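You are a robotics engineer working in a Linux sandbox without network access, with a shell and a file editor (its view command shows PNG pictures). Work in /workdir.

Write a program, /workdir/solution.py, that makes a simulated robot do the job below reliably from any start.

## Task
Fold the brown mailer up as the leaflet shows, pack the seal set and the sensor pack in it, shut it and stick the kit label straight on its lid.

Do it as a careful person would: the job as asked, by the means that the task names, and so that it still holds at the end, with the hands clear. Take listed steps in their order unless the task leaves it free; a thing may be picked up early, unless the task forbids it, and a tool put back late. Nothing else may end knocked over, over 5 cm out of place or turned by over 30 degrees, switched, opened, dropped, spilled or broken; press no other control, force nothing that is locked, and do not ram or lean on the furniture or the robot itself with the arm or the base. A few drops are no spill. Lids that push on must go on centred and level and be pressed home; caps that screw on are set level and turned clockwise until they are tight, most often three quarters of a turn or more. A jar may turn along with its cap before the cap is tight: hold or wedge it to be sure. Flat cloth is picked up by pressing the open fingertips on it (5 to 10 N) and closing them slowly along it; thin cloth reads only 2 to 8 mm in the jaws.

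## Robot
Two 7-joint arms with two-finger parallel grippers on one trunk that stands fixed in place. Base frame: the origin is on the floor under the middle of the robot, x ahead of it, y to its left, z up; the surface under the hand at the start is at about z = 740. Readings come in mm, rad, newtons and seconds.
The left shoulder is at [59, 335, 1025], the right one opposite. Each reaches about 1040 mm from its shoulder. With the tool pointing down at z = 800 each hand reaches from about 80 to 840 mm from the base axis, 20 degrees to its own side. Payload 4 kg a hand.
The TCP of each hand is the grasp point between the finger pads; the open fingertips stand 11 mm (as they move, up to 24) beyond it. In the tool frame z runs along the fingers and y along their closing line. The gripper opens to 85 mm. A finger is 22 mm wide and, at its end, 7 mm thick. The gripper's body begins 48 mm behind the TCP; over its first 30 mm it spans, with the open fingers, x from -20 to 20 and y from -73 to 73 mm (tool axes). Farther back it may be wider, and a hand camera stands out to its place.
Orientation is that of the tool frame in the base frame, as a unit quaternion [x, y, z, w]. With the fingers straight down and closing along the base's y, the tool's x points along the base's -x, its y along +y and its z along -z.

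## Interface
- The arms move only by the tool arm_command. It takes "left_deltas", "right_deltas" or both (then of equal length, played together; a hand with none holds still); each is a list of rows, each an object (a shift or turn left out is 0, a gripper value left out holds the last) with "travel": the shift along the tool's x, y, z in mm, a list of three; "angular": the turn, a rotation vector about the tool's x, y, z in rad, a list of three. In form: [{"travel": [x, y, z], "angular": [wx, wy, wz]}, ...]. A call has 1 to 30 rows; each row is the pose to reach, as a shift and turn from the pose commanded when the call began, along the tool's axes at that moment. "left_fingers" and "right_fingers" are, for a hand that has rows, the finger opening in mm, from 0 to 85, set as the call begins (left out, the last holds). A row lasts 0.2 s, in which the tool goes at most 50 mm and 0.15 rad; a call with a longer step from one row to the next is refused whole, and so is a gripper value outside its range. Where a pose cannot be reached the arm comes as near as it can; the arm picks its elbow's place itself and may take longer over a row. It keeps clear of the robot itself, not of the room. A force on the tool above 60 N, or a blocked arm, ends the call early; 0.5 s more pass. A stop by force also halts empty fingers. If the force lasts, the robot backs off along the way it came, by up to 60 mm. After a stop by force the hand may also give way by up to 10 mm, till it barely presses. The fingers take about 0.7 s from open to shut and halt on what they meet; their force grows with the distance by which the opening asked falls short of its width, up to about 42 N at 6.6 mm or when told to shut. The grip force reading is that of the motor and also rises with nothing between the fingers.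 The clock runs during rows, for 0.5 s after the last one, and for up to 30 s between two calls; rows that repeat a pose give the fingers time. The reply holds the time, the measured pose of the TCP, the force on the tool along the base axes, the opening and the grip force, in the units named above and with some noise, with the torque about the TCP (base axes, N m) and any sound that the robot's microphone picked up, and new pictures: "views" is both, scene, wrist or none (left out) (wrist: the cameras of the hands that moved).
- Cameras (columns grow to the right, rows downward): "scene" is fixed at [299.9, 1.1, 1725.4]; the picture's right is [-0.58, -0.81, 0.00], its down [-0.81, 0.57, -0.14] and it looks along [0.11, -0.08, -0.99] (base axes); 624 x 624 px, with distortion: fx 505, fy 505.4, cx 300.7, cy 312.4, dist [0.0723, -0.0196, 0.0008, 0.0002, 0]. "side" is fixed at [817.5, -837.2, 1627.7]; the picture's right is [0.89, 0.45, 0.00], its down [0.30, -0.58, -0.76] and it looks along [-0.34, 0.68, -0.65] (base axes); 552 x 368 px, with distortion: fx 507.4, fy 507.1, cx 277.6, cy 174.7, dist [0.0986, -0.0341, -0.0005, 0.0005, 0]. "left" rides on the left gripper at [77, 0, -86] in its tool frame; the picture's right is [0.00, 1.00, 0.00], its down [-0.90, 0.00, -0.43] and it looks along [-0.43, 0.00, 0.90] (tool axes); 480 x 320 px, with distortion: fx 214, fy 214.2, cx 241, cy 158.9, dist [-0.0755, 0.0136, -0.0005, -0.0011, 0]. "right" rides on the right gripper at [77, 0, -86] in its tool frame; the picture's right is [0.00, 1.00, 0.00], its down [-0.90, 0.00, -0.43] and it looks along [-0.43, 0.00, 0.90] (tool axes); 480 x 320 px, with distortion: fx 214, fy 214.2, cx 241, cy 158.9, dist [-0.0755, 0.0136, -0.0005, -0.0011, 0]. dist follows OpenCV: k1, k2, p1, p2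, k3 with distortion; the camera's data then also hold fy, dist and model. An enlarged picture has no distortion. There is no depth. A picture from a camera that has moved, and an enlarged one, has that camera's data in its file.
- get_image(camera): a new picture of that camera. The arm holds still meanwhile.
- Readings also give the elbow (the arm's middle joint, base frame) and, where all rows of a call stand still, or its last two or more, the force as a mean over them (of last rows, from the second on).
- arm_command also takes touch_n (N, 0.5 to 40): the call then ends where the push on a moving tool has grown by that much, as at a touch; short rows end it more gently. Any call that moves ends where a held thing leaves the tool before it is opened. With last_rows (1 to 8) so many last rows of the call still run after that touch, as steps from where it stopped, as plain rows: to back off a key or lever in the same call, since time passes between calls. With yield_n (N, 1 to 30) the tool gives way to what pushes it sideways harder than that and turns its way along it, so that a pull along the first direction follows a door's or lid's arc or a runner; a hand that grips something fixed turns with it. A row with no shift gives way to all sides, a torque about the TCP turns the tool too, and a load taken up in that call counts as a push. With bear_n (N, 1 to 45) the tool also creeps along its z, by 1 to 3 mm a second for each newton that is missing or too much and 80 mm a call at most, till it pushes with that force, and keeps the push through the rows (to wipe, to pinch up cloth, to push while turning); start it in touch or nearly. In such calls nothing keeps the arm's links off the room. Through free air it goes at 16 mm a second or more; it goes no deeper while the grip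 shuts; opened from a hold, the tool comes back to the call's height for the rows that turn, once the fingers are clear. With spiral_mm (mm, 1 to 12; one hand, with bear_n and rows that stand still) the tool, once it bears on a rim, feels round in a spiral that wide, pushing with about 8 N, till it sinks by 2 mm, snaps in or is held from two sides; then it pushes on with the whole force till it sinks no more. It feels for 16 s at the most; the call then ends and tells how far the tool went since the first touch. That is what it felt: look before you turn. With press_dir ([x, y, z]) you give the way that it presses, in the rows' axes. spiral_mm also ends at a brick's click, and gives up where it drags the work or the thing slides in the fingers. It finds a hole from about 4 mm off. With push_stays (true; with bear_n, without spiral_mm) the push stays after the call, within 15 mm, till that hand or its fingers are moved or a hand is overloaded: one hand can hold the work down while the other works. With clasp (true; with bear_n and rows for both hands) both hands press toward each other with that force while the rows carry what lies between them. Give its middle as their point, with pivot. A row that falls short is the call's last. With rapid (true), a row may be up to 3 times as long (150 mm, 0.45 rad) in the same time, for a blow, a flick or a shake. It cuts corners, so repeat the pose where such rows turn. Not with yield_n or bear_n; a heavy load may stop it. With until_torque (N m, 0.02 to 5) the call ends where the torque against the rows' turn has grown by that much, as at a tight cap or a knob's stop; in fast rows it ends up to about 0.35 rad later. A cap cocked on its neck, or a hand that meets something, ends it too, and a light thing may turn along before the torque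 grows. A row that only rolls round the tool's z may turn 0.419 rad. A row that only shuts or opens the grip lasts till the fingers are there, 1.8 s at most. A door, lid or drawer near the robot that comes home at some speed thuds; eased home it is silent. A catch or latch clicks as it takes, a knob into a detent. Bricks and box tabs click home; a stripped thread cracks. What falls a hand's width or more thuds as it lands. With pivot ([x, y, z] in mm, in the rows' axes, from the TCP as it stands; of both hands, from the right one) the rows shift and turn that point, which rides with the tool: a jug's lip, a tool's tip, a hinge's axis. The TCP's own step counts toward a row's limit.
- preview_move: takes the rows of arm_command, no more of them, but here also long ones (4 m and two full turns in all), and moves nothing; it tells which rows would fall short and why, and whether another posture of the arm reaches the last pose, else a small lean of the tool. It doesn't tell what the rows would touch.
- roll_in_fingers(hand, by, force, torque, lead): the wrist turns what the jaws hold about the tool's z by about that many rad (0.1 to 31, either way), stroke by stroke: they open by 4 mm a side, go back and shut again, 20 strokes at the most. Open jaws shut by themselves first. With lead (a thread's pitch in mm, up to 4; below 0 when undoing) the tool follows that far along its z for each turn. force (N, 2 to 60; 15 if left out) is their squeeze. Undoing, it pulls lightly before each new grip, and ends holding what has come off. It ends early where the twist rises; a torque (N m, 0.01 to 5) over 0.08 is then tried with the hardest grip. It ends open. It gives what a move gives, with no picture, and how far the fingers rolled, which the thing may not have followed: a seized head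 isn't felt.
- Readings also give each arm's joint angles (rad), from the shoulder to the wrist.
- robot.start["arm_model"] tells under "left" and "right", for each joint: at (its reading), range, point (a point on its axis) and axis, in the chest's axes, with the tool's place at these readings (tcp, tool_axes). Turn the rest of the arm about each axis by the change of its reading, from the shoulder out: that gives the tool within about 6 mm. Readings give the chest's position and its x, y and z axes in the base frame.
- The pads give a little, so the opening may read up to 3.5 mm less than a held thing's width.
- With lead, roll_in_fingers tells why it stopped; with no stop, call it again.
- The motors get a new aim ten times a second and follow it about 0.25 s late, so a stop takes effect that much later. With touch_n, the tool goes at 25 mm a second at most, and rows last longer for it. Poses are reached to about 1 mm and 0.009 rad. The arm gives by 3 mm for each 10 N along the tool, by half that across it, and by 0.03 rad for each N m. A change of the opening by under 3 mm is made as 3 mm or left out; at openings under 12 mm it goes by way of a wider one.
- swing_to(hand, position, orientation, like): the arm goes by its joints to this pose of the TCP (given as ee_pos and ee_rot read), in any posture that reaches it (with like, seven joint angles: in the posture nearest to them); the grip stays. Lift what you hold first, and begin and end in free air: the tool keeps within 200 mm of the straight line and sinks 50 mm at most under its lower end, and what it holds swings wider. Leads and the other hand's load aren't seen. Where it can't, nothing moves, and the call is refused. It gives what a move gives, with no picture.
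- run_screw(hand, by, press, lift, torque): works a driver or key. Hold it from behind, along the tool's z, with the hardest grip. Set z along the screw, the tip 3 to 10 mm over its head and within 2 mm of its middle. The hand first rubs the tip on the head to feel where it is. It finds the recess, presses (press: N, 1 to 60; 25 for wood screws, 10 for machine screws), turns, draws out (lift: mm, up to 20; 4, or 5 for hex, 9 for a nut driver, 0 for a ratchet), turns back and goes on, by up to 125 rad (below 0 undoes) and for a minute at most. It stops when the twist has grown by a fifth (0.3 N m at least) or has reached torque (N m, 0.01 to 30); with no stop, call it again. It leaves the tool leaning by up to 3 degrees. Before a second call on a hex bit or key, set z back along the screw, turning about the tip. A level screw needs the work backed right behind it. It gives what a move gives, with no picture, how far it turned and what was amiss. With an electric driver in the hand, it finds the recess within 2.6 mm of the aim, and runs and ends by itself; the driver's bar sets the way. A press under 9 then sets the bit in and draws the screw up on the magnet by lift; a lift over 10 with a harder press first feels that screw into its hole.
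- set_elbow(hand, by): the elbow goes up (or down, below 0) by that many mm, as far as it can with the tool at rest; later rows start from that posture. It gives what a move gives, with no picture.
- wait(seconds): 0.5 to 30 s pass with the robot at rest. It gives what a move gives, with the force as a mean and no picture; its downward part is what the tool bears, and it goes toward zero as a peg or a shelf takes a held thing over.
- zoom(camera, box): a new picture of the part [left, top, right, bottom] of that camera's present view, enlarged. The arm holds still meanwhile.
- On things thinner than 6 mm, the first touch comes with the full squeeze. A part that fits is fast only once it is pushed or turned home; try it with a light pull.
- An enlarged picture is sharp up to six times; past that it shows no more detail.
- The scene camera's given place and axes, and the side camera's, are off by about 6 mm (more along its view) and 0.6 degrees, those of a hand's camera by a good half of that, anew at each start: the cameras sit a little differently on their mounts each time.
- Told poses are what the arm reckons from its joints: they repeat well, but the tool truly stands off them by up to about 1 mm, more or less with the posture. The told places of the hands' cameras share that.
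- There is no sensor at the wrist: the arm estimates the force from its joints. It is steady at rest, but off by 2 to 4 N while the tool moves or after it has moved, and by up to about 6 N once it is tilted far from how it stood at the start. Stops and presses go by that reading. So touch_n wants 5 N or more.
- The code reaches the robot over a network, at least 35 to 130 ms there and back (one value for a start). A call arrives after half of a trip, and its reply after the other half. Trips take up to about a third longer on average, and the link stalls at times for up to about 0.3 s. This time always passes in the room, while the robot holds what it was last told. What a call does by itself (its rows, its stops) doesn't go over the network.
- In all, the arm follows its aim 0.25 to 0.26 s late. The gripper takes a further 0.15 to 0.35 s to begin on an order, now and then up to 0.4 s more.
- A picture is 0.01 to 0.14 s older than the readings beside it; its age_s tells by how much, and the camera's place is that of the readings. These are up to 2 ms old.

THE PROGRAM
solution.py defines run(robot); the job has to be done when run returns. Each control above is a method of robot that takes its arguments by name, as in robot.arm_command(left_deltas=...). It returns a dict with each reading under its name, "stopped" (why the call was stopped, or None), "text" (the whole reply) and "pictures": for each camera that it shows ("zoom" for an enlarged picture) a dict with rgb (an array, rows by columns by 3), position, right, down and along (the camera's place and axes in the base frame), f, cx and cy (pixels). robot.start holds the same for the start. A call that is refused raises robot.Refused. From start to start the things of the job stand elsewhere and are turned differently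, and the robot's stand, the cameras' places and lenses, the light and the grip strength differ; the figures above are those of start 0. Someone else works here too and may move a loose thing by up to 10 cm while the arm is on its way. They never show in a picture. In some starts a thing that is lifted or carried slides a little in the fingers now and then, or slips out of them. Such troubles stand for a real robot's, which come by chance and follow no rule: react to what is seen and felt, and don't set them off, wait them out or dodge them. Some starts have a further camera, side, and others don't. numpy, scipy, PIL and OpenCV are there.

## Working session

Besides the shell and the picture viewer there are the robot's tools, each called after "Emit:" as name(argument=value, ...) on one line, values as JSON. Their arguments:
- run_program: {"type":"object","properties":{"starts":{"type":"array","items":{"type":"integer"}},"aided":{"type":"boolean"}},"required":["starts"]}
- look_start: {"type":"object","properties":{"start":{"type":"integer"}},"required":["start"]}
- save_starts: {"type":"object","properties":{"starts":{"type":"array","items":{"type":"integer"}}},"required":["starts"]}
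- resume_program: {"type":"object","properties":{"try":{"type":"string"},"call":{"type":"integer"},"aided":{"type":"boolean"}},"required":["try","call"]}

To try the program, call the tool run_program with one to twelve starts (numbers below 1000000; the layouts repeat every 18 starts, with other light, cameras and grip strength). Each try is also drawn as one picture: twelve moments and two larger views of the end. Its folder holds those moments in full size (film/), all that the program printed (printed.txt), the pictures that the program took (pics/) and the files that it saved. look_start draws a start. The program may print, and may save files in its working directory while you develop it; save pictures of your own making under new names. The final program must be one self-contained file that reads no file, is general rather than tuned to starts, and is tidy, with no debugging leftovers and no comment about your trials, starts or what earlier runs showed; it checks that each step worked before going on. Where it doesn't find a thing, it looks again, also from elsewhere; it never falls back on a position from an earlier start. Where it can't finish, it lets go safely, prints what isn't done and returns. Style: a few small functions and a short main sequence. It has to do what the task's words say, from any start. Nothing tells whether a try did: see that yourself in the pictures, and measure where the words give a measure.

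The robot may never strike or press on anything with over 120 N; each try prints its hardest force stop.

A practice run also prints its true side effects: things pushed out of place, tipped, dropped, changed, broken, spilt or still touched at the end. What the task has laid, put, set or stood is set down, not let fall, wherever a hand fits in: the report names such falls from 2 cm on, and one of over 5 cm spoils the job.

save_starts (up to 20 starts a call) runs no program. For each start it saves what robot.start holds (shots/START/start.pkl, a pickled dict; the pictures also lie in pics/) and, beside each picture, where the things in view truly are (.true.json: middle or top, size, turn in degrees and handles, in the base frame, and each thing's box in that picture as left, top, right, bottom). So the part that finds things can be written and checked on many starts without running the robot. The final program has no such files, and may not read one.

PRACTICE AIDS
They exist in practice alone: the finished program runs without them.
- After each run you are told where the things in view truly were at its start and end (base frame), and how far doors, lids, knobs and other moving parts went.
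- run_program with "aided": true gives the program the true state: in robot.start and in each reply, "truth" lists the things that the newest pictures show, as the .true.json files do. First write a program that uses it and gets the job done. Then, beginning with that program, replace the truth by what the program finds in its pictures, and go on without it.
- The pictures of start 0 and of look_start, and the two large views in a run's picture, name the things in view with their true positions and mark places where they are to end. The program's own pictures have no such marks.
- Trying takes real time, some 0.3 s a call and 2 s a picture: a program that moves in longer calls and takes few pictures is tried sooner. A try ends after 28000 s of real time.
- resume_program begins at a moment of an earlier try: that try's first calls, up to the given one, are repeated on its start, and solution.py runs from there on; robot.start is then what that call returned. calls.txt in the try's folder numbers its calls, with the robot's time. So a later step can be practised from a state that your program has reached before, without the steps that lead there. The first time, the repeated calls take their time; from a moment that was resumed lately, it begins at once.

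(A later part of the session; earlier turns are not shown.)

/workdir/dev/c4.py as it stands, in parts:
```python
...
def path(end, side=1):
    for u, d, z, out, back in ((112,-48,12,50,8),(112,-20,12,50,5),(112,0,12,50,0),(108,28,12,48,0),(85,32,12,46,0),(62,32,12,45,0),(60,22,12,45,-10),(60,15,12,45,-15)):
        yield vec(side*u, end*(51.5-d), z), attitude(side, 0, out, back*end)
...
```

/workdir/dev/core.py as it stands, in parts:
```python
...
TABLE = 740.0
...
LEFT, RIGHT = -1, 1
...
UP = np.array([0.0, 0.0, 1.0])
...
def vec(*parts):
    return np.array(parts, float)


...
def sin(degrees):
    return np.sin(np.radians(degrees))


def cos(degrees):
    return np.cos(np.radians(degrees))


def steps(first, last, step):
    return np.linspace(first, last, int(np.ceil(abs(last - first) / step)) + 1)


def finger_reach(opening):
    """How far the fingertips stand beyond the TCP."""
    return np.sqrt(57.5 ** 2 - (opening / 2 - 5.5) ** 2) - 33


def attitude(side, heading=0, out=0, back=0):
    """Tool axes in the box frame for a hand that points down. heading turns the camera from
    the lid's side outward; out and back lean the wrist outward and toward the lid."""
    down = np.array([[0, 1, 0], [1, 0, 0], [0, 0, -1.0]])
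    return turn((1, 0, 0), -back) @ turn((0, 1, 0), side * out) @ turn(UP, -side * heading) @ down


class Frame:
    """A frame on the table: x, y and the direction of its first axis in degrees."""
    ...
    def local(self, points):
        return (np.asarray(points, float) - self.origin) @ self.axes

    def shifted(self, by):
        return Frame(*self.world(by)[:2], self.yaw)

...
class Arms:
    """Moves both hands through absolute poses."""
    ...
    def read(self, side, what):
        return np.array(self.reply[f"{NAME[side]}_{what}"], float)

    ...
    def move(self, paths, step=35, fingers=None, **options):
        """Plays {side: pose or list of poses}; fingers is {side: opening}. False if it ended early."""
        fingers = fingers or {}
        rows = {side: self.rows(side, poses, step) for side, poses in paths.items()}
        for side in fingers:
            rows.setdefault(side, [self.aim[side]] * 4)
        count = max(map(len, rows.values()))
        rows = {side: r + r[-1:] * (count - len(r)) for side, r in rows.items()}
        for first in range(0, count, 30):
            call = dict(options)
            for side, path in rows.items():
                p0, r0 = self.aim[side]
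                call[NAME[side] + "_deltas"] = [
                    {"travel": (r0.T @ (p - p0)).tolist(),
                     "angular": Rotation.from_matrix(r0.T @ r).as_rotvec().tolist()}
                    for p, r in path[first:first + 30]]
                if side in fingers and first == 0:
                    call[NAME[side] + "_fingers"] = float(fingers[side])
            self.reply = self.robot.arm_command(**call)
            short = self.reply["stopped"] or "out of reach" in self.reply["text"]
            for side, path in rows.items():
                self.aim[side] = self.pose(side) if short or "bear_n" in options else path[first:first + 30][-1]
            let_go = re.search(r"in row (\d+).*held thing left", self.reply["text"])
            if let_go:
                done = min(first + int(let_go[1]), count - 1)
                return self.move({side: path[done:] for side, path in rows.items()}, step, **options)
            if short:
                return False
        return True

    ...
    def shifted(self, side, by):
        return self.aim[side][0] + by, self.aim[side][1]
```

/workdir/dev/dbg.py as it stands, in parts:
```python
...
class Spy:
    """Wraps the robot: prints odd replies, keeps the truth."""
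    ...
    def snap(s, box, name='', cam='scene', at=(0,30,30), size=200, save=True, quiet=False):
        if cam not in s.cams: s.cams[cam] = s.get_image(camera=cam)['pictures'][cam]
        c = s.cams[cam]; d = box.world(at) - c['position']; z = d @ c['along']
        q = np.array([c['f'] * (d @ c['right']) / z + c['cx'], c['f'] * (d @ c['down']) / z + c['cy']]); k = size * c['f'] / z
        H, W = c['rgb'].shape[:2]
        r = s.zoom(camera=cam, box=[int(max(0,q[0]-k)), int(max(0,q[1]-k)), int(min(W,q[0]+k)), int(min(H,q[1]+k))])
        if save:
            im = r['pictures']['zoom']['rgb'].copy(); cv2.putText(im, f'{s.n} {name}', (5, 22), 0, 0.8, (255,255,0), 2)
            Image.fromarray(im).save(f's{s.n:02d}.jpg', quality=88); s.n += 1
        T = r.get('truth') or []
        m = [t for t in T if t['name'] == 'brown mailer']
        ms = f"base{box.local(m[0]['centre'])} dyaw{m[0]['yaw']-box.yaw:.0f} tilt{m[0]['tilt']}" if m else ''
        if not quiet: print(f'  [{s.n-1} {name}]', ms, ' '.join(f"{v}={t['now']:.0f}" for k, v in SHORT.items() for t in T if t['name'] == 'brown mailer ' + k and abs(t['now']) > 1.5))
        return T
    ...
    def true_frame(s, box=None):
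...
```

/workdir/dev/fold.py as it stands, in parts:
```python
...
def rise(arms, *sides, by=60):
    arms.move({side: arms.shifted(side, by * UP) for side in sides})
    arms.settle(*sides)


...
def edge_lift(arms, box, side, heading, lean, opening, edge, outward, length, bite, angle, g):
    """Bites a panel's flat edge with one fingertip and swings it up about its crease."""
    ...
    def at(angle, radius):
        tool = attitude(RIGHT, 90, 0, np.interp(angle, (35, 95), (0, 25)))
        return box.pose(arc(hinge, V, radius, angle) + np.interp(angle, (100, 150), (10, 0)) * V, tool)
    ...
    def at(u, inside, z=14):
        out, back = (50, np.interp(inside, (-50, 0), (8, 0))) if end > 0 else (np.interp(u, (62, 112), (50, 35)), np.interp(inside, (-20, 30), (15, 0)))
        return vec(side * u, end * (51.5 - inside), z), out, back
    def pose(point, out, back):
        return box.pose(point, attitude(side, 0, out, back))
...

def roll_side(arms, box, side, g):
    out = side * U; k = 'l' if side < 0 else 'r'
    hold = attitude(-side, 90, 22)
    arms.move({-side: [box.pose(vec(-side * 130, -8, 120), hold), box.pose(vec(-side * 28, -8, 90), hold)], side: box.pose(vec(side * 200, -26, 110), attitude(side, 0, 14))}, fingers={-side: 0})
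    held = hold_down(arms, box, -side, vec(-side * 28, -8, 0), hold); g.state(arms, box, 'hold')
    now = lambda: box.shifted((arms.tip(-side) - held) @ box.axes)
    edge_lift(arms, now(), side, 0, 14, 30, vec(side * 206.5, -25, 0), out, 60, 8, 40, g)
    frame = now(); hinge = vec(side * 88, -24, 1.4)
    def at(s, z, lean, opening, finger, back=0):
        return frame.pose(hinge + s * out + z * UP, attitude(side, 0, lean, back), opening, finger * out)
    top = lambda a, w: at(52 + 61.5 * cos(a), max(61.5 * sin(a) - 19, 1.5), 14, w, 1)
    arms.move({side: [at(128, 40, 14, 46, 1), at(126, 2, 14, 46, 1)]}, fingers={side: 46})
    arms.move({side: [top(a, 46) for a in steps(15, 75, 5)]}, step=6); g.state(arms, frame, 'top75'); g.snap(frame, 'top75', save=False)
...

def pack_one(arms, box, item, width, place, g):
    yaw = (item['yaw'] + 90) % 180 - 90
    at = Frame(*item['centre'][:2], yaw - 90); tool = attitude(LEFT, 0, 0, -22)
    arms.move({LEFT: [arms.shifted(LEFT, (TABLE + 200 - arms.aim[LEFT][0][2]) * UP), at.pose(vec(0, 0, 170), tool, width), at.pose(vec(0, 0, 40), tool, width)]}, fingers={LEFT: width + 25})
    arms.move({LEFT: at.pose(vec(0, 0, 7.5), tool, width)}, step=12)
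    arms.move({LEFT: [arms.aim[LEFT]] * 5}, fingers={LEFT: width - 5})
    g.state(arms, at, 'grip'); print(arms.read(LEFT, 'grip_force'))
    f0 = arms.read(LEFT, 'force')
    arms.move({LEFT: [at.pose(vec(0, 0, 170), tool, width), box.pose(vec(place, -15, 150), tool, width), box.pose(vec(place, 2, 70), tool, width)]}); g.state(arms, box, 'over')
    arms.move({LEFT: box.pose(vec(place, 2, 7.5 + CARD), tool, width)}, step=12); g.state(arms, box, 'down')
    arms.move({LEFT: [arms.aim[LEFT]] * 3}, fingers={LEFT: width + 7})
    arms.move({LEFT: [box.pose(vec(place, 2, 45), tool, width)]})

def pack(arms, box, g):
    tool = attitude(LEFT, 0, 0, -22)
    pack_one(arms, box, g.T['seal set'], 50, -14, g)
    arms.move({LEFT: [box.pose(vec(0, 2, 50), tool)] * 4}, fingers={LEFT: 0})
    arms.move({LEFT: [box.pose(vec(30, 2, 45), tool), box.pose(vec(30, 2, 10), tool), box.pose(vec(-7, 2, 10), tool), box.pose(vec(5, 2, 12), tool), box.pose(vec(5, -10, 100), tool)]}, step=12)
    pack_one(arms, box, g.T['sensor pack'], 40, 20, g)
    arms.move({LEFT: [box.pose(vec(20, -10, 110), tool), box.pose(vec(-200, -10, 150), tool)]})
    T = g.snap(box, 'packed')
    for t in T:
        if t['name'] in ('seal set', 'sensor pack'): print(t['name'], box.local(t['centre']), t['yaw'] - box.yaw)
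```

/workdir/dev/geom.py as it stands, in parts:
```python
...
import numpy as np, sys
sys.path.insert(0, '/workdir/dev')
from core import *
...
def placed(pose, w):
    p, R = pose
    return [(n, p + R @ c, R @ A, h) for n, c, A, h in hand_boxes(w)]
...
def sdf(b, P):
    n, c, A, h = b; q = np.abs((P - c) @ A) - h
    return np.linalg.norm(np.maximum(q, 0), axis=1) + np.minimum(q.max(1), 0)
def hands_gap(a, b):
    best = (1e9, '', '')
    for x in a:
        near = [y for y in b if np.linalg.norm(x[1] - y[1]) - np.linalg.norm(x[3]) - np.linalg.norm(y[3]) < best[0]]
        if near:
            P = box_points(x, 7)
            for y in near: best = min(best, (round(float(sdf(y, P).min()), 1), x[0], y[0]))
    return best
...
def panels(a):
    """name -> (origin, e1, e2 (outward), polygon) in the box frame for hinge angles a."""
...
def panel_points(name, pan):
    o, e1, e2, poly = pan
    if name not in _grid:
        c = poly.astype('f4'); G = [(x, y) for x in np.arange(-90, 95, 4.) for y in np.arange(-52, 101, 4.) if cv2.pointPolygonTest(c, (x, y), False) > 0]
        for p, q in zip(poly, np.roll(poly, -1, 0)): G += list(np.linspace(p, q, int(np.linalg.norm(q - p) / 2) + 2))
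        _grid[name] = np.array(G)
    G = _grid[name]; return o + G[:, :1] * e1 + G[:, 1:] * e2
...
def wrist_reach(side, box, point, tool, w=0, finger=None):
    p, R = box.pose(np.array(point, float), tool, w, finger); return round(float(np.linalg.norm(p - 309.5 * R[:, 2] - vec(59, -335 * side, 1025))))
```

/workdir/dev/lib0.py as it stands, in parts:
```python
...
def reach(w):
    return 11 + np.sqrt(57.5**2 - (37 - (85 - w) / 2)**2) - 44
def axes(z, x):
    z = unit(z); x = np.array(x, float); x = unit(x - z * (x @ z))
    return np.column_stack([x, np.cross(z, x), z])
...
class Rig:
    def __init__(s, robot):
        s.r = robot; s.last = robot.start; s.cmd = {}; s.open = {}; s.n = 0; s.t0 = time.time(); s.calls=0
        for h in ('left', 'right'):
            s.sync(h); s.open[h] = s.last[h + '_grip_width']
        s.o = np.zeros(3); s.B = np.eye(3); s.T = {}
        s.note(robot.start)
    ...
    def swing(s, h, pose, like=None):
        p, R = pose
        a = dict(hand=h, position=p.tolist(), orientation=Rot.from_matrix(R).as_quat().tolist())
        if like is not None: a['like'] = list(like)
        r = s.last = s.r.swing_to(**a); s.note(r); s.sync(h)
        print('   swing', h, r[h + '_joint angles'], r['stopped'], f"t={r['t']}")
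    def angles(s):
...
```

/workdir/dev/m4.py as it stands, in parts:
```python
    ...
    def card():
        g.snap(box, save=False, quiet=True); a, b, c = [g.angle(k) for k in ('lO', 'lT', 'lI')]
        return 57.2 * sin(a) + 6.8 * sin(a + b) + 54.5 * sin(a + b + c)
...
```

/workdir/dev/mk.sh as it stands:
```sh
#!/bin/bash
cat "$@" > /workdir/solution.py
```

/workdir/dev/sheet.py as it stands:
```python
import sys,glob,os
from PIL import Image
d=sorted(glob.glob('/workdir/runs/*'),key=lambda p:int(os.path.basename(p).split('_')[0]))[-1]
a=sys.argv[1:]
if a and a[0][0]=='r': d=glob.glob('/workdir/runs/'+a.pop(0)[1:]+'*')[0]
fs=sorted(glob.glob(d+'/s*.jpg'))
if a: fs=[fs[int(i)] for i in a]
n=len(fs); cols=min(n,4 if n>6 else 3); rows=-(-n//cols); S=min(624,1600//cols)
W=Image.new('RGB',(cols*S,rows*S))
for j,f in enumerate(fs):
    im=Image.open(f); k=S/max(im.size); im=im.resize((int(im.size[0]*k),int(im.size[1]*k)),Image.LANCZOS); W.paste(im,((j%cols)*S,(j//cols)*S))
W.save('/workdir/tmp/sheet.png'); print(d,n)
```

```bash
cd /workdir; head -32 runs/024_start15/printed.txt; python dev/sheet.py
```

```text
hold #7 t=263 L[-28.4  -6.4  20.1] F[ 0.5 -1.3 30.1] w0 j7=-1.0 R[200.5 -25.5 110.8] F[1.1 2.2 1. ] w0 j7=-0.1
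edge #9 t=266 L[-28.   -7.9  20.2] F[ 0.4 -1.  29.8] w0 j7=-1.0 R[186.6 -23.8   7. ] F[6.  1.1 6.9] w30 j7=-0.0
felt -5.101171699280599
lift #10 t=270 L[-28.1  -7.9  20.1] F[ 0.6 -1.1 29.6] w0 j7=-1.0 R[168.6 -24.2  38.3] F[1.1 0.4 0. ] w30 j7=-0.1
  [-1 lift] base[15.8  7.9  2. ] dyaw-8 tilt0 F=91 lfe=90 rfe=88 lbe=89 rbe=85 lO=90 lT=81 lI=98
  [-1 free] base[15.8  7.9  2. ] dyaw-8 tilt0 F=91 B=88 lfe=90 lbe=89 lO=90 lT=81 lI=98
top75 #15 t=276 L[-28.   -8.   20.1] F[ 0.5 -1.  29.8] w0 j7=-1.0 R[134.5 -23.8  47. ] F[ 0.1  2.  -0.9] w46 j7=-0.2
  [-1 top75] base[15.9  7.8  2. ] dyaw-8 tilt0 F=91 lfe=90 rfe=88 lbe=89 rbe=85 lO=90 lT=81 lI=98
  [-1 top105] base[15.9  7.8  2. ] dyaw-8 tilt0 F=91 lfe=90 rfe=88 lbe=89 rbe=85 lO=90 lT=81 lI=98
L #19 t=282 L[-30.6  -8.3  20.7] F[-5.7 -2.5 30.2] w0 j7=-1.0 R[ 47.6 -20.6  67.9] F[12.9  1.4  8. ] w24 j7=-0.5
  [0 L] base[ 8.8 21.2  5. ] dyaw1 tilt2 F=87 B=88 lid=22 lfe=89 rfe=88 lbe=89 lO=90 lT=81 lI=98
  [1 free] base[ 9.8 21.3  2. ] dyaw1 tilt1 F=88 B=89 lid=13 lfe=89 rfe=88 lbe=89 lO=90 lT=81 lI=98
up #24 t=289 L[-28.1  -8.6  19.9] F[-0.9 -2.6 31. ] w0 j7=-1.0 R[ 90.2 -22.5  74.3] F[ 0.9  0.8 -0.7] w55 j7=0.0
  [1 up] base[ 9.8 21.3  3. ] dyaw1 tilt1 F=88 B=89 lid=13 lfe=89 rfe=88 lbe=89 rbe=85 lO=90 lT=81 lI=98
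over #26 t=291 L[-28.1  -8.6  19.9] F[-1.  -2.6 30.6] w0 j7=-1.0 R[ 71.5 -22.3  57.9] F[0.4 0.1 1.5] w55 j7=-0.0
  [1 over] base[ 9.8 21.3  3. ] dyaw1 tilt1 F=88 B=89 lfe=89 rfe=88 lbe=89 rbe=85 lO=90 lT=81 lI=98
down #28 t=293 L[-28.3  -9.1  19.9] F[-1.2 -2.1 30.9] w0 j7=-1.0 R[ 69.5 -23.3  44.3] F[ 7.6  0.2 12. ] w60 j7=-0.4
  [1 down] base[ 8.8 21.2  4. ] dyaw1 tilt2 F=88 B=89 lid=11 lfe=89 rfe=133 lbe=89 rbe=85 lO=90 lT=81 lI=98
w8 #33 t=299 L[-28.8  -8.7  20. ] F[-1.  -2.1 30.4] w0 j7=-1.0 R[ 84.1 -22.8  33.1] F[ 2.2  0.7 14.1] w34 j7=-0.3
  [1 w8] base[ 8.8 21.2  3. ] dyaw1 tilt2 F=88 B=89 lfe=89 rfe=124 lbe=89 rbe=85 lO=90 lT=81 lI=98
drag #35 t=300 L[-28.8  -8.5  20. ] F[-1.2 -1.6 30.2] w0 j7=-1.0 R[ 83.7 -22.8  32.7] F[ 7.4 -3.2 37.7] w35 j7=-0.3
  [1 drag] base[ 8.8 21.2  3. ] dyaw1 tilt2 F=89 B=89 lfe=89 rfe=131 lbe=89 rbe=85 lO=90 lT=81 lI=98
   !#38 stopped in row 2 (right hand): the held thing left the tool; the commanded pose is now the measured one
  [1 free] base[ 8.8 21.2  3. ] dyaw1 tilt2 F=89 B=89 lid=11 lfe=89 rfe=88 lbe=89 rbe=85 lO=90 lT=81 lI=98
press57 #42 t=307 L[-28.9  -7.9  20.1] F[-1.8 -1.  30.8] w0 j7=-1.0 R[ 81.4 -14.3  60.8] F[1.1 1.2 8.4] w34 j7=-0.2
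  [1 ] base[ 8.8 21.2  3. ] dyaw1 tilt2 F=89 B=89 lfe=89 rfe=88 lbe=89 rbe=85 lO=90 lT=81 lI=98
press50 #44 t=308 L[-28.8  -5.9  20. ] F[-2.7  1.4 30.7] w0 j7=-1.0 R[ 82.9 -12.3  59.2] F[ 6.   1.1 21.5] w36 j7=-0.2
  [1 ] base[ 8.8 21.2  2. ] dyaw1 tilt0 F=89 B=89 lfe=89 rfe=104 lbe=89 rbe=85 lO=90 lT=81 lI=98
press44 #46 t=309 L[-28.9  -5.8  20. ] F[-2.3  1.3 29. ] w0 j7=-1.0 R[ 83.9 -13.3  50. ] F[ 6.4  0.5 14.1] w40 j7=-0.2
  [1 ] base[ 8.8 21.2  2. ] dyaw1 tilt0 F=89 B=89 lfe=89 rfe=114 lbe=89 rbe=85 lO=90 lT=81 lI=98
  [1 free] base[ 8.8 21.2  3. ] dyaw1 tilt2 F=89 B=89 lid=11 lfe=89 lbe=89 lO=90 lT=81 lI=98
# 50
/workdir/runs/024_start15 4
```

View /workdir/tmp/sheet.png

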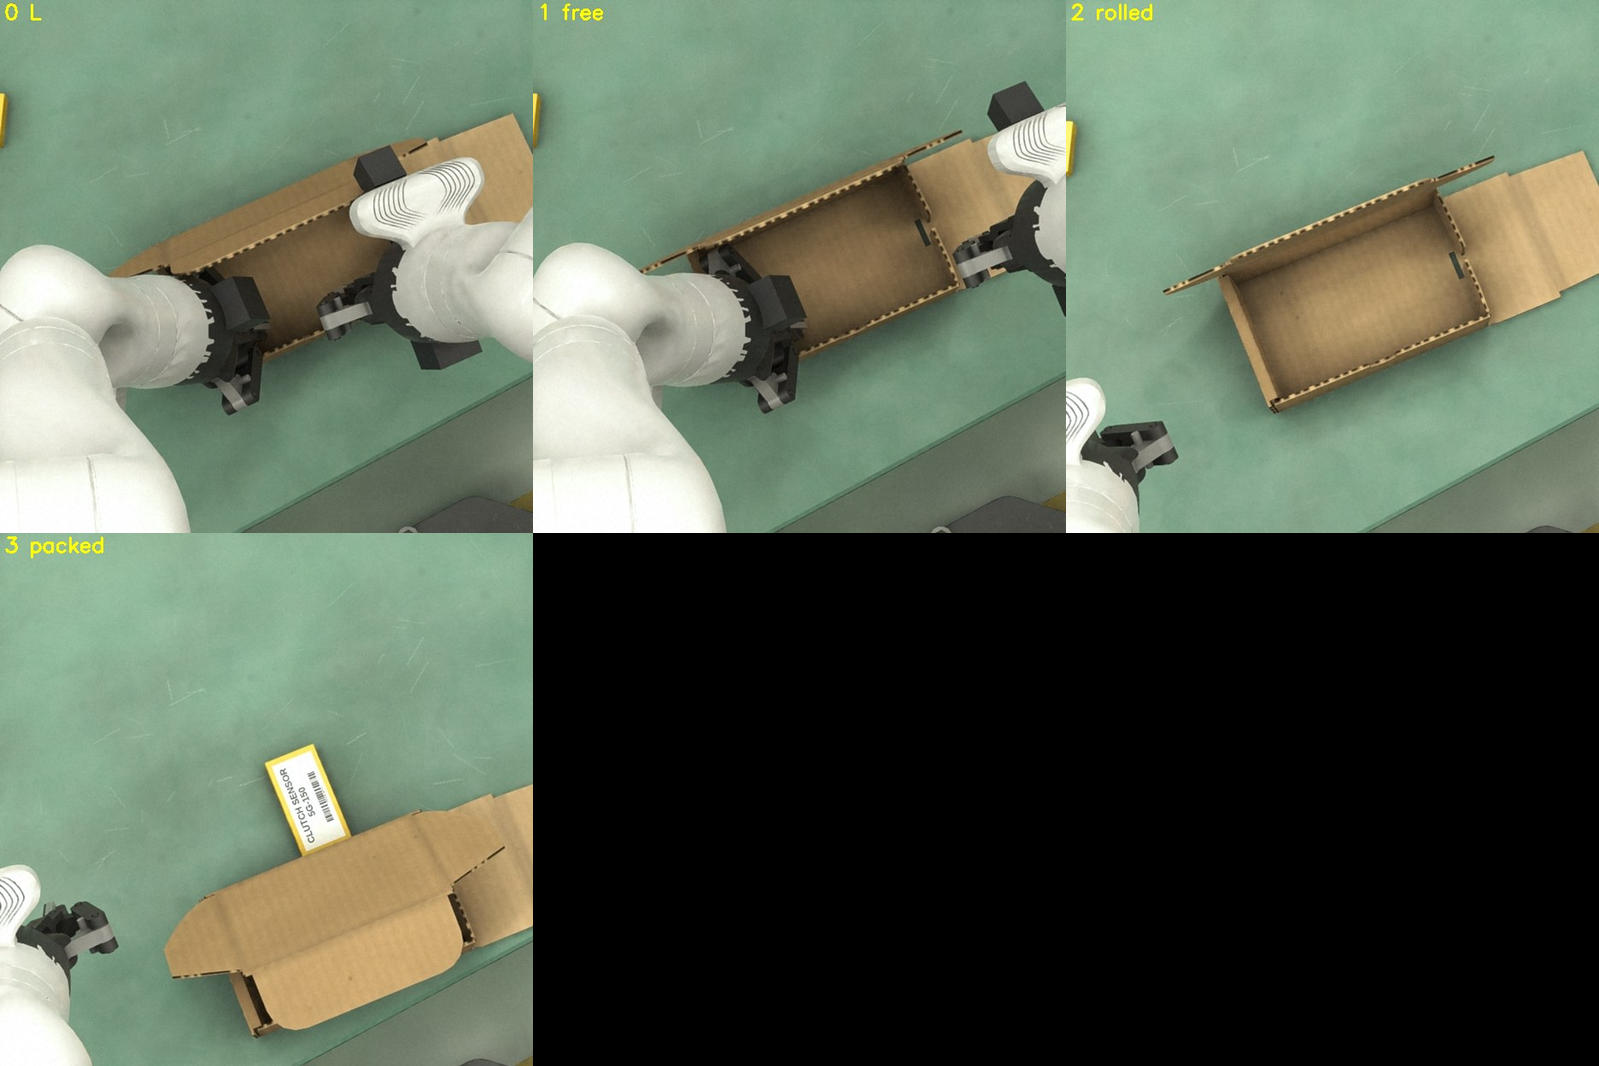

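```bash
cd /workdir/dev; cat > dry.py <<'EOF'
"""Dry run: integrates the rows, prints the gaps between hands and card."""
import sys; sys.path.insert(0, '/workdir/dev')
import geom as G
import numpy as np
from scipy.spatial.transform import Rotation as Ro
N = {'left': -1, 'right': 1}
class Dry:
    Refused = Exception
    def __init__(s, box, poses, ang, limit=8, skip=()):
        s.box, s.ang, s.limit, s.skip = box, dict(ang), limit, set(skip)
        s.P = {n: poses[k] for n, k in N.items()}; s.w = {'left': 0., 'right': 0.}; s.n = 0; s.start = s.reply(); s.calls = 0; s.T = {}
    def reply(s):
        r = {'stopped': None, 'text': '', 't': 0, 'pictures': {}}
        for n in N:
            r[n + '_ee_pos'] = s.P[n][0].tolist(); r[n + '_ee_rot'] = Ro.from_matrix(s.P[n][1]).as_quat().tolist()
            r[n + '_grip_width'] = s.w[n]; r[n + '_force'] = [0, 0, 0]; r[n + '_joint angles'] = [0] * 7; r[n + '_grip_force'] = 0
        return r
    def hand(s, n):
        p, R = s.P[n]; return G.placed((s.box.local(p), s.box.axes.T @ R), s.w[n])
    def arm_command(s, **a):
        s.n += 1; P0 = dict(s.P); best = {}; reach = []
        pans = {k: G.panel_points(k, p) for k, p in G.panels(s.ang).items() if k not in s.skip}
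        for n in N:
            if n + '_fingers' in a: s.w[n] = a[n + '_fingers']
        count = max(len(a.get(n + '_deltas', [])) for n in N); last = {}
        for i in range(count):
            moved = False
            for n in N:
                if n + '_deltas' in a:
                    d = a[n + '_deltas'][i]; p, R = P0[n]
                    assert np.linalg.norm(p + R @ d['travel'] - s.P[n][0]) < 50.01
                    new = (p + R @ d['travel'], R @ Ro.from_rotvec(d['angular']).as_matrix()); old = s.P[n]
                    if i and np.allclose(new[0], old[0]) and np.allclose(new[1], old[1]): continue
                    moved = True
                    for k in ((0.5, 1) if np.linalg.norm(new[0] - old[0]) > 16 else (1,)):
                        s.P[n] = (old[0] + k * (new[0] - old[0]), new[1]); H = s.hand(n)
                        for name, Q in pans.items():
                            c = Q.mean(0); r = np.linalg.norm(Q - c, axis=1).max()
                            for b in H:
                                if np.linalg.norm(b[1] - c) - r - np.linalg.norm(b[3]) < s.limit:
                                    g = float(G.sdf(b, Q).min()) - 1.4
                                    if g < best.get((n, name), (s.limit,))[0]: best[n, name] = (g, b[0], i)
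                        z = min((float(b[1][2] - np.abs(b[2][2]) @ b[3]), b[0]) for b in H if b[0] not in ('pad', 'finger'))
                        if z[0] < best.get((n, 'table'), (s.limit,))[0]: best[n, 'table'] = (*z, i)
                    w = np.linalg.norm(new[0] - 309.5 * new[1][:, 2] - [59, -335 * N[n], 1025]); 
                    if not 265 < w < 715: reach.append(f'{n[0]}{w:.0f}')
            if moved and np.linalg.norm(s.P['left'][0] - s.P['right'][0]) < 330 and (i % 3 == 0 or i == count - 1):
                g = G.hands_gap(s.hand('left'), s.hand('right'))
                if g[0] < best.get(('h', 'ands'), (25,))[0]: best['h', 'ands'] = (g[0], g[1] + '/' + g[2], i)
        ends = ' '.join(f"{n[0].upper()}{np.round(s.box.local(s.P[n][0] + s.P[n][1][:, 2] * G.finger_reach(s.w[n]))).astype(int).tolist()}w{s.w[n]:.0f}" for n in N if n + '_deltas' in a)
        if best or reach: print(f'#{s.n} {ends} ({count}):', ' '.join(f'{k[0][0]}.{k[1]}={v[0]:.0f}({v[1]}@{v[2]})' for k, v in best.items()), 'REACH ' + reach[0] + '..' + reach[-1] if reach else '')
        return s.reply()
    def state(s, *a, **k): pass
    def snap(s, *a, **k): return []
def load(*files):
    env = {}
    exec('\n'.join(open('/workdir/dev/' + f).read() for f in files), env); return env
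EOF
python - <<'EOF'
s=open('/workdir/dev/fold.py').read()
s=s.replace("hold = attitude(-side, 90, 22)\n    arms.move({-side: [box.pose(vec(-side * 130, -8, 120), hold), box.pose(vec(-side * 28, -8, 90), hold)],","hold = attitude(-side, 90, 18, -8)\n    arms.move({-side: [box.pose(vec(-side * 170, -50, 130), hold), box.pose(vec(-side * 40, -35, 100), hold), box.pose(vec(-side * 28, -12, 60), hold)],")
s=s.replace("vec(-side * 28, -8, 0), hold)","vec(-side * 24, -2, 0), hold)")
s=s.replace("arms.move({LEFT: [at.pose(vec(0, 0, 170), tool, width), box.pose(vec(place, -15, 150), tool, width), box.pose(vec(place, 2, 70), tool, width)]})","arms.move({LEFT: [at.pose(vec(0, 0, 150), tool, width), box.pose(vec(-230, -25, 150), tool, width), box.pose(vec(-60, -30, 110), tool, width), box.pose(vec(place, -5, 90), tool, width), box.pose(vec(place, 2, 60), tool, width)]})")
s=s.replace("arms.move({LEFT: [arms.shifted(LEFT, (TABLE + 200 - arms.aim[LEFT][0][2]) * UP), at.pose(vec(0, 0, 170), tool, width),","arms.move({LEFT: [box.pose(vec(-230, -25, 150), tool), at.pose(vec(0, 0, 150), tool, width),")
s=s.replace("box.pose(vec(5, -10, 100), tool)]}, step=12)","box.pose(vec(5, -5, 80), tool), box.pose(vec(-20, -30, 110), tool)]}, step=12)")
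s=s.replace("[box.pose(vec(20, -10, 110), tool), box.pose(vec(-200, -10, 150), tool)]","[box.pose(vec(20, -5, 80), tool), box.pose(vec(0, -30, 110), tool), box.pose(vec(-230, -25, 150), tool)]")
open('/workdir/dev/fold.py','w').write(s)
EOF
cat > /tmp/t.py <<'EOF'
import sys; sys.path.insert(0,'/workdir/dev')
from dry import *
E=load('core.py','fold.py'); globals().update({k:v for k,v in E.items() if not k.startswith('__')})
box=Frame(410,14,-94)
ang=dict(F=84,B=85,lid=10,lO=90,lT=81,lI=98,lfe=90,rfe=90,lbe=90,rbe=90)
d=Dry(box,{LEFT:box.pose(vec(-170,-20,130),attitude(LEFT,0,25,-10)),RIGHT:box.pose(vec(200,-20,160),attitude(RIGHT,45,20))},ang,skip=('base','rO','rT','rI'))
a=Arms(d); roll_side(a,box,RIGHT,d); rise(a,LEFT,by=70)
print('pack'); d.ang.update(rO=90,rT=85,rI=95); d.skip={'base'}
a.move({RIGHT: box.pose(vec(260, -20, 200), attitude(RIGHT, 0, 20)), LEFT: [box.pose(vec(-40, -35, 100), attitude(LEFT, 90, 18, -8)), box.pose(vec(-200, -50, 150), attitude(LEFT, 90, 18, -8))]})
d.T={'seal set':dict(centre=[433, 320, 748], yaw=-65),'sensor pack':dict(centre=[667, 178, 748], yaw=58)}
pack(a,box,d)
EOF
time python /tmp/t.py
```

```text
#1 L[-28, -12, 60]w0 R[200, -26, 110]w0 (19): l.lid=8(driver@18) l.tuck=8(driver@18) 
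#2 L[-24, -2, 34]w0 (1): l.lid=-0(driver@0) 
#3 L[-24, -2, 8]w0 (3): l.lid=1(driver@0) l.F=2(coupler@2) 
#4 L[-24, -2, 8]w0 (8): l.F=2(coupler@0) l.lid=2(driver@0) 
felt -8.0
#12 R[42, -25, 63]w24 (16): r.rfe=7(pad@11) r.tuck=2(camera@15) h.ands=14(backbox/coupler@15) 
#13 R[121, -25, 129]w24 (5): r.tuck=4(camera@0) 
#14 R[200, -22, 80]w55 (5):  REACH r259..r259
#15 R[90, -22, 75]w55 (13):  REACH r262..r265
#17 R[66, -24, 39]w55 (5): r.rfe=5(pad@1) r.tuck=7(camera@3) h.ands=3(backbox/coupler@4) 
#18 R[72, -24, 29]w36 (4): r.F=5(inner@0) r.rfe=3(pad@0) h.ands=8(backbox/coupler@0) 
#19 R[79, -24, 26]w22 (4): r.F=4(inner@0) r.rfe=3(pad@0) h.ands=15(backbox/coupler@0) 
#20 R[84, -24, 26]w12 (4): r.F=4(inner@0) r.rfe=3(pad@0) h.ands=22(backbox/coupler@0) 
#21 R[85, -24, 26]w8 (4): r.F=4(inner@0) r.rfe=2(pad@0) h.ands=24(backbox/coupler@0) 
#22 R[85, -24, 16]w8 (4): r.F=1(inner@3) r.rfe=2(pad@0) h.ands=25(backbox/coupler@0) 
#23 R[85, -24, 17]w26 (3): r.F=1(inner@0) h.ands=23(backbox/coupler@0) 
#26 R[81, -14, 57]w0 (5): r.tuck=7(camera@3) r.rfe=1(pad@3) 
#27 R[81, -14, 50]w0 (3): r.tuck=7(camera@0) r.rfe=-4(pad@1) 
#28 R[81, -14, 44]w0 (3): r.tuck=8(camera@0) r.rfe=-5(pad@1) 
#29 R[81, -14, 130]w0 (3): r.tuck=7(camera@0) r.rfe=1(pad@0) 
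#30 L[-24, -2, 78]w0 (2): l.lid=-2(driver@1) l.tuck=-3(driver@1) 
pack
#31 L[-200, -50, 150]w0 R[260, -20, 200]w0 (7): l.tuck=4(driver@0) 
0.0
#35 L[-14, 2, 59]w45 (22): l.tuck=-1(camera@21) 
#36 L[-14, 2, 10]w45 (5): l.tuck=-1(camera@0) l.lid=4(camera@4) 
#37 L[-14, 1, 12]w57 (3): l.lid=4(camera@0) l.tuck=3(camera@0) l.lT=4(coupler@0) l.lI=4(coupler@0) 
#38 L[-14, 1, 46]w57 (1): l.lid=5(camera@0) l.tuck=-0(camera@0) 
#39 L[0, 2, 50]w0 (4): l.tuck=0(camera@0) 
#40 L[-20, -30, 110]w0 (22): l.tuck=0(camera@0) l.lid=5(camera@9) l.rT=8(coupler@5) l.rI=8(coupler@5) 
0.0
#44 L[20, 2, 59]w35 (23): l.tuck=-0(camera@22) 
#45 L[20, 2, 10]w35 (5): l.tuck=-0(camera@0) l.lid=4(camera@4) l.rT=7(coupler@4) l.rI=7(coupler@4) 
#46 L[20, 2, 11]w47 (3): l.lid=4(camera@0) l.tuck=3(camera@0) l.rfe=8(coupler@0) l.rT=3(coupler@0) l.rI=3(coupler@0) 
#47 L[20, 2, 46]w47 (1): l.lid=5(camera@0) l.tuck=-0(camera@0) 
#48 L[-230, -26, 152]w47 (11): l.tuck=1(camera@0) 
real	0m3.680s
user	0m3.392s
sys	0m0.182s
```

```bash
cd /workdir/dev; cat > /tmp/t.py <<'EOF'
import sys; sys.path.insert(0,'/workdir/dev')
from geom import *
import itertools
ang=dict(F=88,B=86,lid=12,lO=90,lT=81,lI=98,lfe=90,lbe=90)
pts={k:panel_points(k,p) for k,p in panels(ang).items() if k in ('F','B','lid','tuck','lW','lT','lI')}
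work=[hand((88-50,-24,53),attitude(RIGHT,0,15,-15),55,-vec(1,0,0)),hand((88-50,-24,39),attitude(RIGHT,0,0,-15),55,-vec(1,0,0)),hand((88-34,-24,60),attitude(RIGHT,0,14,-12),24,vec(1,0,0))]
box=Frame(410,14,-90)
res=[]
for hd,out,back,u,v in itertools.product((20,40,60,75,90,105,120),(16,22,28),(0,-8,-16,-24),(-12,-22,-32),(-10,0,10,20)):
    t=attitude(LEFT,hd,out,back); H=hand((u,v,7),t)
    g={k:min(float(sdf(b,P).min()) for b in H if b[0] not in ('base','wrist','palm'))-1.4 for k,P in pts.items()}
    if min(g.values())>5: res.append((min(g.values()),hd,out,back,u,v,min(g,key=g.get)))
res.sort(reverse=True); out_=[]
for r in res[:70]:
    t=attitude(LEFT,*r[1:4]); H=hand((r[4],r[5],7),t)
    out_.append((round(r[0],1),r[1:],min(hands_gap(H,w) for w in work),wrist_reach(LEFT,box,(r[4],r[5],7),t)))
out_.sort(key=lambda o:-min(o[0],o[2][0]-5))
for o in out_[:14]: print(o)
EOF
time python /tmp/t.py
```

```text
real	0m8.727s
user	0m8.593s
sys	0m0.084s
```

```bash
cd /workdir/dev; sed -i 's/if min(g.values())>5/if min(g.values())>-1/; s/(-12,-22,-32),(-10,0,10,20)/(-12,-22,-32),(-8,-4,0,4,8,12,16)/; s/(0,-8,-16,-24)/(0,-5,-10,-15,-20,-28)/; s/F=88,B=86,lid=12/F=86,B=84,lid=10/' /tmp/t.py; time python /tmp/t.py
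```

```text
(3.9, (120, 16, -5, -22, -4, 'lid'), (9.8, 'coupler', 'coupler'), 383)
(3.7, (120, 22, -5, -12, -4, 'lid'), (9.5, 'coupler', 'coupler'), 370)
(3.2, (120, 16, -10, -22, 4, 'lid'), (11.2, 'coupler', 'coupler'), 366)
(2.8, (120, 16, -15, -22, 12, 'lid'), (11.9, 'base', 'coupler'), 350)
(2.7, (120, 16, -5, -22, -8, 'F'), (11.8, 'coupler', 'coupler'), 379)
(2.6, (120, 22, -10, -12, 4, 'lid'), (10.5, 'coupler', 'coupler'), 354)
(2.5, (120, 16, -10, -22, 0, 'F'), (11.2, 'base', 'coupler'), 363)
(2.1, (120, 22, -5, -12, -8, 'F'), (10.8, 'coupler', 'coupler'), 367)
(1.9, (120, 22, -10, -12, 0, 'F'), (11.5, 'coupler', 'follower'), 351)
(1.8, (120, 22, -15, -12, 12, 'lid'), (11.4, 'coupler', 'follower'), 338)
(1.7, (120, 22, 0, -12, -8, 'lid'), (7.3, 'coupler', 'coupler'), 390)
(1.7, (120, 22, -15, -22, 12, 'lid'), (21.2, 'coupler', 'coupler'), 333)
(1.6, (105, 16, -5, -32, -4, 'lid'), (19.7, 'backbox', 'follower'), 377)
(1.5, (75, 16, -5, -32, -8, 'F'), (8.6, 'backbox', 'coupler'), 374)
real	0m23.297s
user	0m22.902s
sys	0m0.069s
```

```bash
cd /workdir/dev; python - <<'EOF'
s=open('fold.py').read()
a=s.index("def roll_side"); b=s.index("def pack_one")
new='''def hold_front(arms, box, side, g):
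    hold = attitude(side, 90, 25)
    at = lambda u, z: box.pose(vec(side * u, -51.5, z), hold)
    arms.move({side: [box.pose(vec(side * 150, -80, 130), hold), at(75, 100), at(60, 70)]}, fingers={side: 50})
    arms.move({side: at(42, 30)}, step=15)
    arms.move({side: [at(42, 30)] * 6}, fingers={side: 0.5}); g.state(arms, box, 'grip'); print(arms.read(side, 'grip_force'))
    arms.move({side: [at(42, 26)] * 2}); g.state(arms, box, 'grip'); g.snap(box, 'grip', save=False)

def free_front(arms, box, side):
    hold = attitude(side, 90, 25)
    arms.move({side: [arms.shifted(side, 3 * UP)] * 3}, fingers={side: 30})
    arms.move({side: [box.pose(vec(side * 60, -55, 75), hold), box.pose(vec(side * 150, -80, 130), hold)]})

def roll_side(arms, box, side, g):
    out = side * U; frame = box
    arms.move({side: box.pose(vec(side * 200, -26, 110), attitude(side, 0, 14))})
    edge_lift(arms, box, side, 0, 14, 30, vec(side * 206.5, -25, 0), out, 60, 8, 40, g)
    hinge = vec(side * 88, -20, 1.4)
    def at(s, z, lean, opening, finger, back=0):
        return frame.pose(hinge + s * out + z * UP, attitude(side, 0, lean, back), opening, finger * out)
    top = lambda a, w: at(52 + 61.5 * cos(a), max(61.5 * sin(a) - 19, 1.5), 14, w, 1)
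    arms.move({side: [at(128, 40, 14, 46, 1), at(126, 2, 14, 46, 1)]}, fingers={side: 46})
    arms.move({side: [top(a, 46) for a in steps(15, 75, 5)]}, step=6); g.snap(frame, 'top75', save=False)
    arms.move({side: [top(75, 24)] * 3 + [at(58 + 44 * cos(a), 44 * sin(a), 14, 24, 1) for a in steps(80, 105, 5)]}, fingers={side: 24}, step=6); g.snap(frame, 'top105', save=False)
    arms.move({side: [at(68 * cos(a), 68 * sin(a), 14, 24, 1, np.interp(a, (50, 100), (0, -18))) for a in steps(45, 120, 5)]}, step=6); g.state(arms, frame, 'L'); g.snap(frame, 'L')
    arms.move({side: [at(-10, 88, 14, 24, 1, -18), at(30, 100, 14, 24, 1, -18), at(45, 125, 14, 24, 1, -12)]}); g.snap(frame, 'free', save=False)
    push = lambda s, z, lean=15, w=55, back=-17: at(s, z, lean, w, -1, back)
    arms.move({side: [push(85, 125, back=-5), push(85, 85, back=-5)]}, fingers={side: 55})
    arms.move({side: [push(45, 85, back=-12), push(0, 88), push(-25, 80)]}, step=10); g.snap(frame, 'up', save=False)
    arms.move({side: [push(-44, 64)]}, step=8); g.snap(frame, 'over', save=False)
    arms.move({side: [push(-50, 52), push(-50, 38, 0)]}, step=8); g.state(arms, frame, 'down'); g.snap(frame, 'down', save=False)
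    for w, z in ((36, 30), (22, 30), (12, 30), (8, 30)):
        arms.move({side: [push(min(1.5, w / 2 - 3.5) - w, z, 0, w, -12)] * 4}, fingers={side: w})
    g.state(arms, frame, f'w{w}'); g.snap(frame, f'w{w}', save=False)
    arms.move({side: push(-7.5, 21, 0, 8, -12)}, step=3); g.state(arms, frame, 'drag'); g.snap(frame, 'drag', save=False)
    arms.move({side: [arms.aim[side]] * 3}, fingers={side: 26})
    rise(arms, side, by=56); g.snap(frame, 'free', save=False)
    press = lambda z: frame.pose(vec(side * 81, -14, z), attitude(side, 0, 6, -18))
    arms.move({side: [press(80)] * 4}, fingers={side: 0})
    for z in (57, 50, 44):
        arms.move({side: [press(z + 4), press(z), press(z)]}, step=8); g.state(arms, frame, f'press{z}'); g.snap(frame, save=False)
    arms.move({side: [press(70), frame.pose(vec(side * 130, -40, 110), attitude(side, 0, 6, -18))]}); g.snap(frame, 'free', save=False)

'''
s=s[:a]+new+s[b:]
s=s.replace("attitude(LEFT, 0, 0, -22)","attitude(LEFT, 0, 0, -28)")
open('fold.py','w').write(s)
EOF
cat > m6.py <<'EOF'

def main(arms, box, g):
    arms.move({RIGHT: box.pose(vec(200, -20, 160), attitude(RIGHT, 45, 20))})
    hold_front(arms, box, LEFT, g)
    roll_side(arms, box, RIGHT, g)
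    arms.move({RIGHT: box.pose(vec(260, -20, 200), attitude(RIGHT, 0, 20))})
    free_front(arms, box, LEFT); print('#', g.calls)
    g.snap(box, 'rolled')
    g.T['seal set'] = dict(centre=[433, 320, 748], yaw=-65); g.T['sensor pack'] = dict(centre=[667, 178, 748], yaw=58)
    pack(arms, box, g)

def run(robot):
    g = Spy(robot); arms = Arms(g); main(arms, g.true_frame(Frame(410, 14, -94)), g)
EOF
cat > /tmp/t.py <<'EOF'
import sys; sys.path.insert(0,'/workdir/dev')
from dry import *
E=load('core.py','fold.py','m6.py'); globals().update({k:v for k,v in E.items() if not k.startswith('__')})
box=Frame(410,14,-94)
ang=dict(F=90,B=85,lid=10,lO=90,lT=81,lI=98,lfe=90,rfe=90,lbe=90,rbe=90)
d=Dry(box,{LEFT:box.pose(vec(-170,-20,130),attitude(LEFT,0,25,-10)),RIGHT:box.pose(vec(60,-20,160),attitude(RIGHT,90,35))},ang,skip=('base','rO','rT','rI'))
main(Arms(d),box,d)
EOF
time python /tmp/t.py
```

```text
#3 L[-43, -51, 33]w50 (3): l.lT=2(inner@2) l.lI=2(inner@2) 
#4 L[-42, -51, 30]w0 (6): l.F=-1(pad@0) l.lfe=7(inner@0) l.lT=2(inner@0) l.lI=2(inner@0) 
0.0
#5 L[-42, -51, 26]w0 (2): l.F=-1(pad@0) l.lfe=5(inner@0) l.lO=7(inner@0) l.lT=0(inner@0) l.lI=0(inner@0) 
felt -7.999999999999972
#14 R[42, -21, 63]w24 (17): r.rfe=8(pad@12) 
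#19 R[66, -20, 39]w55 (5): r.rfe=5(pad@1) r.tuck=8(camera@3) 
#20 R[71, -20, 31]w36 (4): r.F=8(inner@0) r.lid=4(camera@0) r.tuck=-2(camera@0) r.rfe=3(pad@0) r.rW=7(camera@0) 
#21 R[78, -20, 31]w22 (4): r.lid=5(camera@0) r.tuck=-2(camera@0) r.rfe=3(pad@0) r.rW=8(camera@0) 
#22 R[84, -20, 31]w12 (4): r.lid=5(camera@0) r.tuck=-2(camera@0) r.rfe=3(pad@0) r.rW=8(camera@0) 
#23 R[84, -20, 31]w8 (4): r.lid=5(camera@0) r.tuck=-2(camera@0) r.rfe=2(pad@0) r.rW=8(camera@0) 
#24 R[84, -20, 22]w8 (3): r.F=3(inner@2) r.lid=3(camera@2) r.tuck=-2(camera@0) r.rfe=2(pad@2) r.rW=5(camera@2) 
#25 R[84, -20, 23]w26 (3): r.F=3(inner@0) r.lid=3(camera@0) r.tuck=-1(camera@0) r.rW=5(camera@0) 
#26 R[84, -20, 79]w26 (2): r.lid=6(camera@0) r.tuck=-2(camera@0) 
#28 R[81, -14, 57]w0 (5): r.rfe=1(pad@3) 
#29 R[81, -14, 50]w0 (3): r.rfe=-4(pad@1) 
#30 R[81, -14, 44]w0 (3): r.rfe=-5(pad@1) 
#31 R[130, -40, 110]w0 (3): r.rfe=1(pad@0) 
#33 L[-42, -51, 29]w30 (3): l.lfe=7(inner@0) l.lT=2(inner@0) l.lI=2(inner@0) 
#34 L[-150, -80, 130]w30 (6): l.lT=8(inner@0) l.lI=8(inner@0) 
# 0
#35 L[-309, 0, 46]w75 (27):  REACH l257..l264
0.0
#38 L[-14, 2, 59]w45 (22):  REACH l264..l262
#39 L[-14, 2, 10]w45 (5): l.F=4(inner@4) l.lT=7(coupler@4) l.lI=7(coupler@4) 
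#40 L[-14, 1, 12]w57 (3): l.F=4(inner@0) l.lT=4(coupler@0) l.lI=4(coupler@0) 
#41 L[-14, 1, 46]w57 (1): l.lT=7(follower@0) l.lI=7(follower@0) 
#43 L[-20, -30, 110]w0 (22): l.F=4(inner@5) 
#44 L[-180, 244, 44]w65 (20):  REACH l263..l257
0.0
#47 L[20, 2, 59]w35 (23):  REACH l257..l262
#48 L[20, 2, 10]w35 (5): l.F=4(inner@4) 
#49 L[20, 2, 11]w47 (3): l.F=4(inner@0) l.rfe=7(coupler@0) 
#51 L[-230, -26, 152]w47 (11):  REACH l264..l257
real	0m3.058s
user	0m2.943s
sys	0m0.101s
```

```bash
cd /workdir/dev; sed -i 's/hold = attitude(side, 90, 25)/hold = attitude(side, 90, 20)/; s/at(42, 30)/at(34, 30)/g; s/at(42, 26)/at(34, 26)/; s/at(75, 100), at(60, 70)/at(65, 100), at(48, 70)/; s/vec(side \* 60, -55, 75)/vec(side * 50, -55, 75)/; s/, z, 0, w, -12)/, z, 0, w, -17)/; s/push(-7.5, 21, 0, 8, -12)/push(-7.5, 21, 0, 8, -17)/; s/hinge = vec(side \* 88, -20, 1.4)/hinge = vec(side * 88, -18, 1.4)/; s/vec(-230, -25, 150)/vec(-220, 10, 170)/g' fold.py; python /tmp/t.py; ./mk.sh core.py dbg.py fold.py m6.py
```

```text
#4 L[-34, -52, 30]w0 (6): l.F=-1(pad@0) 
0.0
#5 L[-34, -52, 26]w0 (2): l.F=-1(pad@0) 
felt -7.999999999999972
#14 R[42, -19, 63]w24 (17): h.ands=21(backbox/coupler@16) 
#19 R[66, -18, 39]w55 (5): r.rfe=5(pad@1) r.tuck=6(camera@3) h.ands=15(backbox/coupler@4) 
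#20 R[71, -18, 31]w36 (4): r.F=5(inner@0) r.rfe=3(pad@0) 
#21 R[78, -18, 31]w22 (4): r.F=6(inner@0) r.rfe=3(pad@0) 
#22 R[83, -18, 31]w12 (4): r.F=6(inner@0) r.rfe=3(pad@0) 
#23 R[84, -18, 31]w8 (4): r.F=6(inner@0) r.rfe=2(pad@0) 
#24 R[84, -18, 22]w8 (3): r.F=1(inner@2) r.rfe=2(pad@2) 
#25 R[84, -18, 23]w26 (3): r.F=1(inner@0) 
#28 R[81, -14, 57]w0 (5): r.rfe=1(pad@3) 
#29 R[81, -14, 50]w0 (3): r.rfe=-4(pad@1) 
#30 R[81, -14, 44]w0 (3): r.rfe=-5(pad@1) 
#31 R[130, -40, 110]w0 (3): r.rfe=1(pad@0) 
# 0
0.0
#39 L[-14, 2, 10]w45 (5): l.F=4(inner@4) l.lT=7(coupler@4) l.lI=7(coupler@4) 
#40 L[-14, 1, 12]w57 (3): l.F=4(inner@0) l.lT=4(coupler@0) l.lI=4(coupler@0) 
#41 L[-14, 1, 46]w57 (1): l.lT=7(follower@0) l.lI=7(follower@0) 
#43 L[-20, -30, 110]w0 (22): l.F=4(inner@5) 
0.0
#48 L[20, 2, 10]w35 (5): l.F=4(inner@4) 
#49 L[20, 2, 11]w47 (3): l.F=4(inner@0) l.rfe=7(coupler@0) 
```

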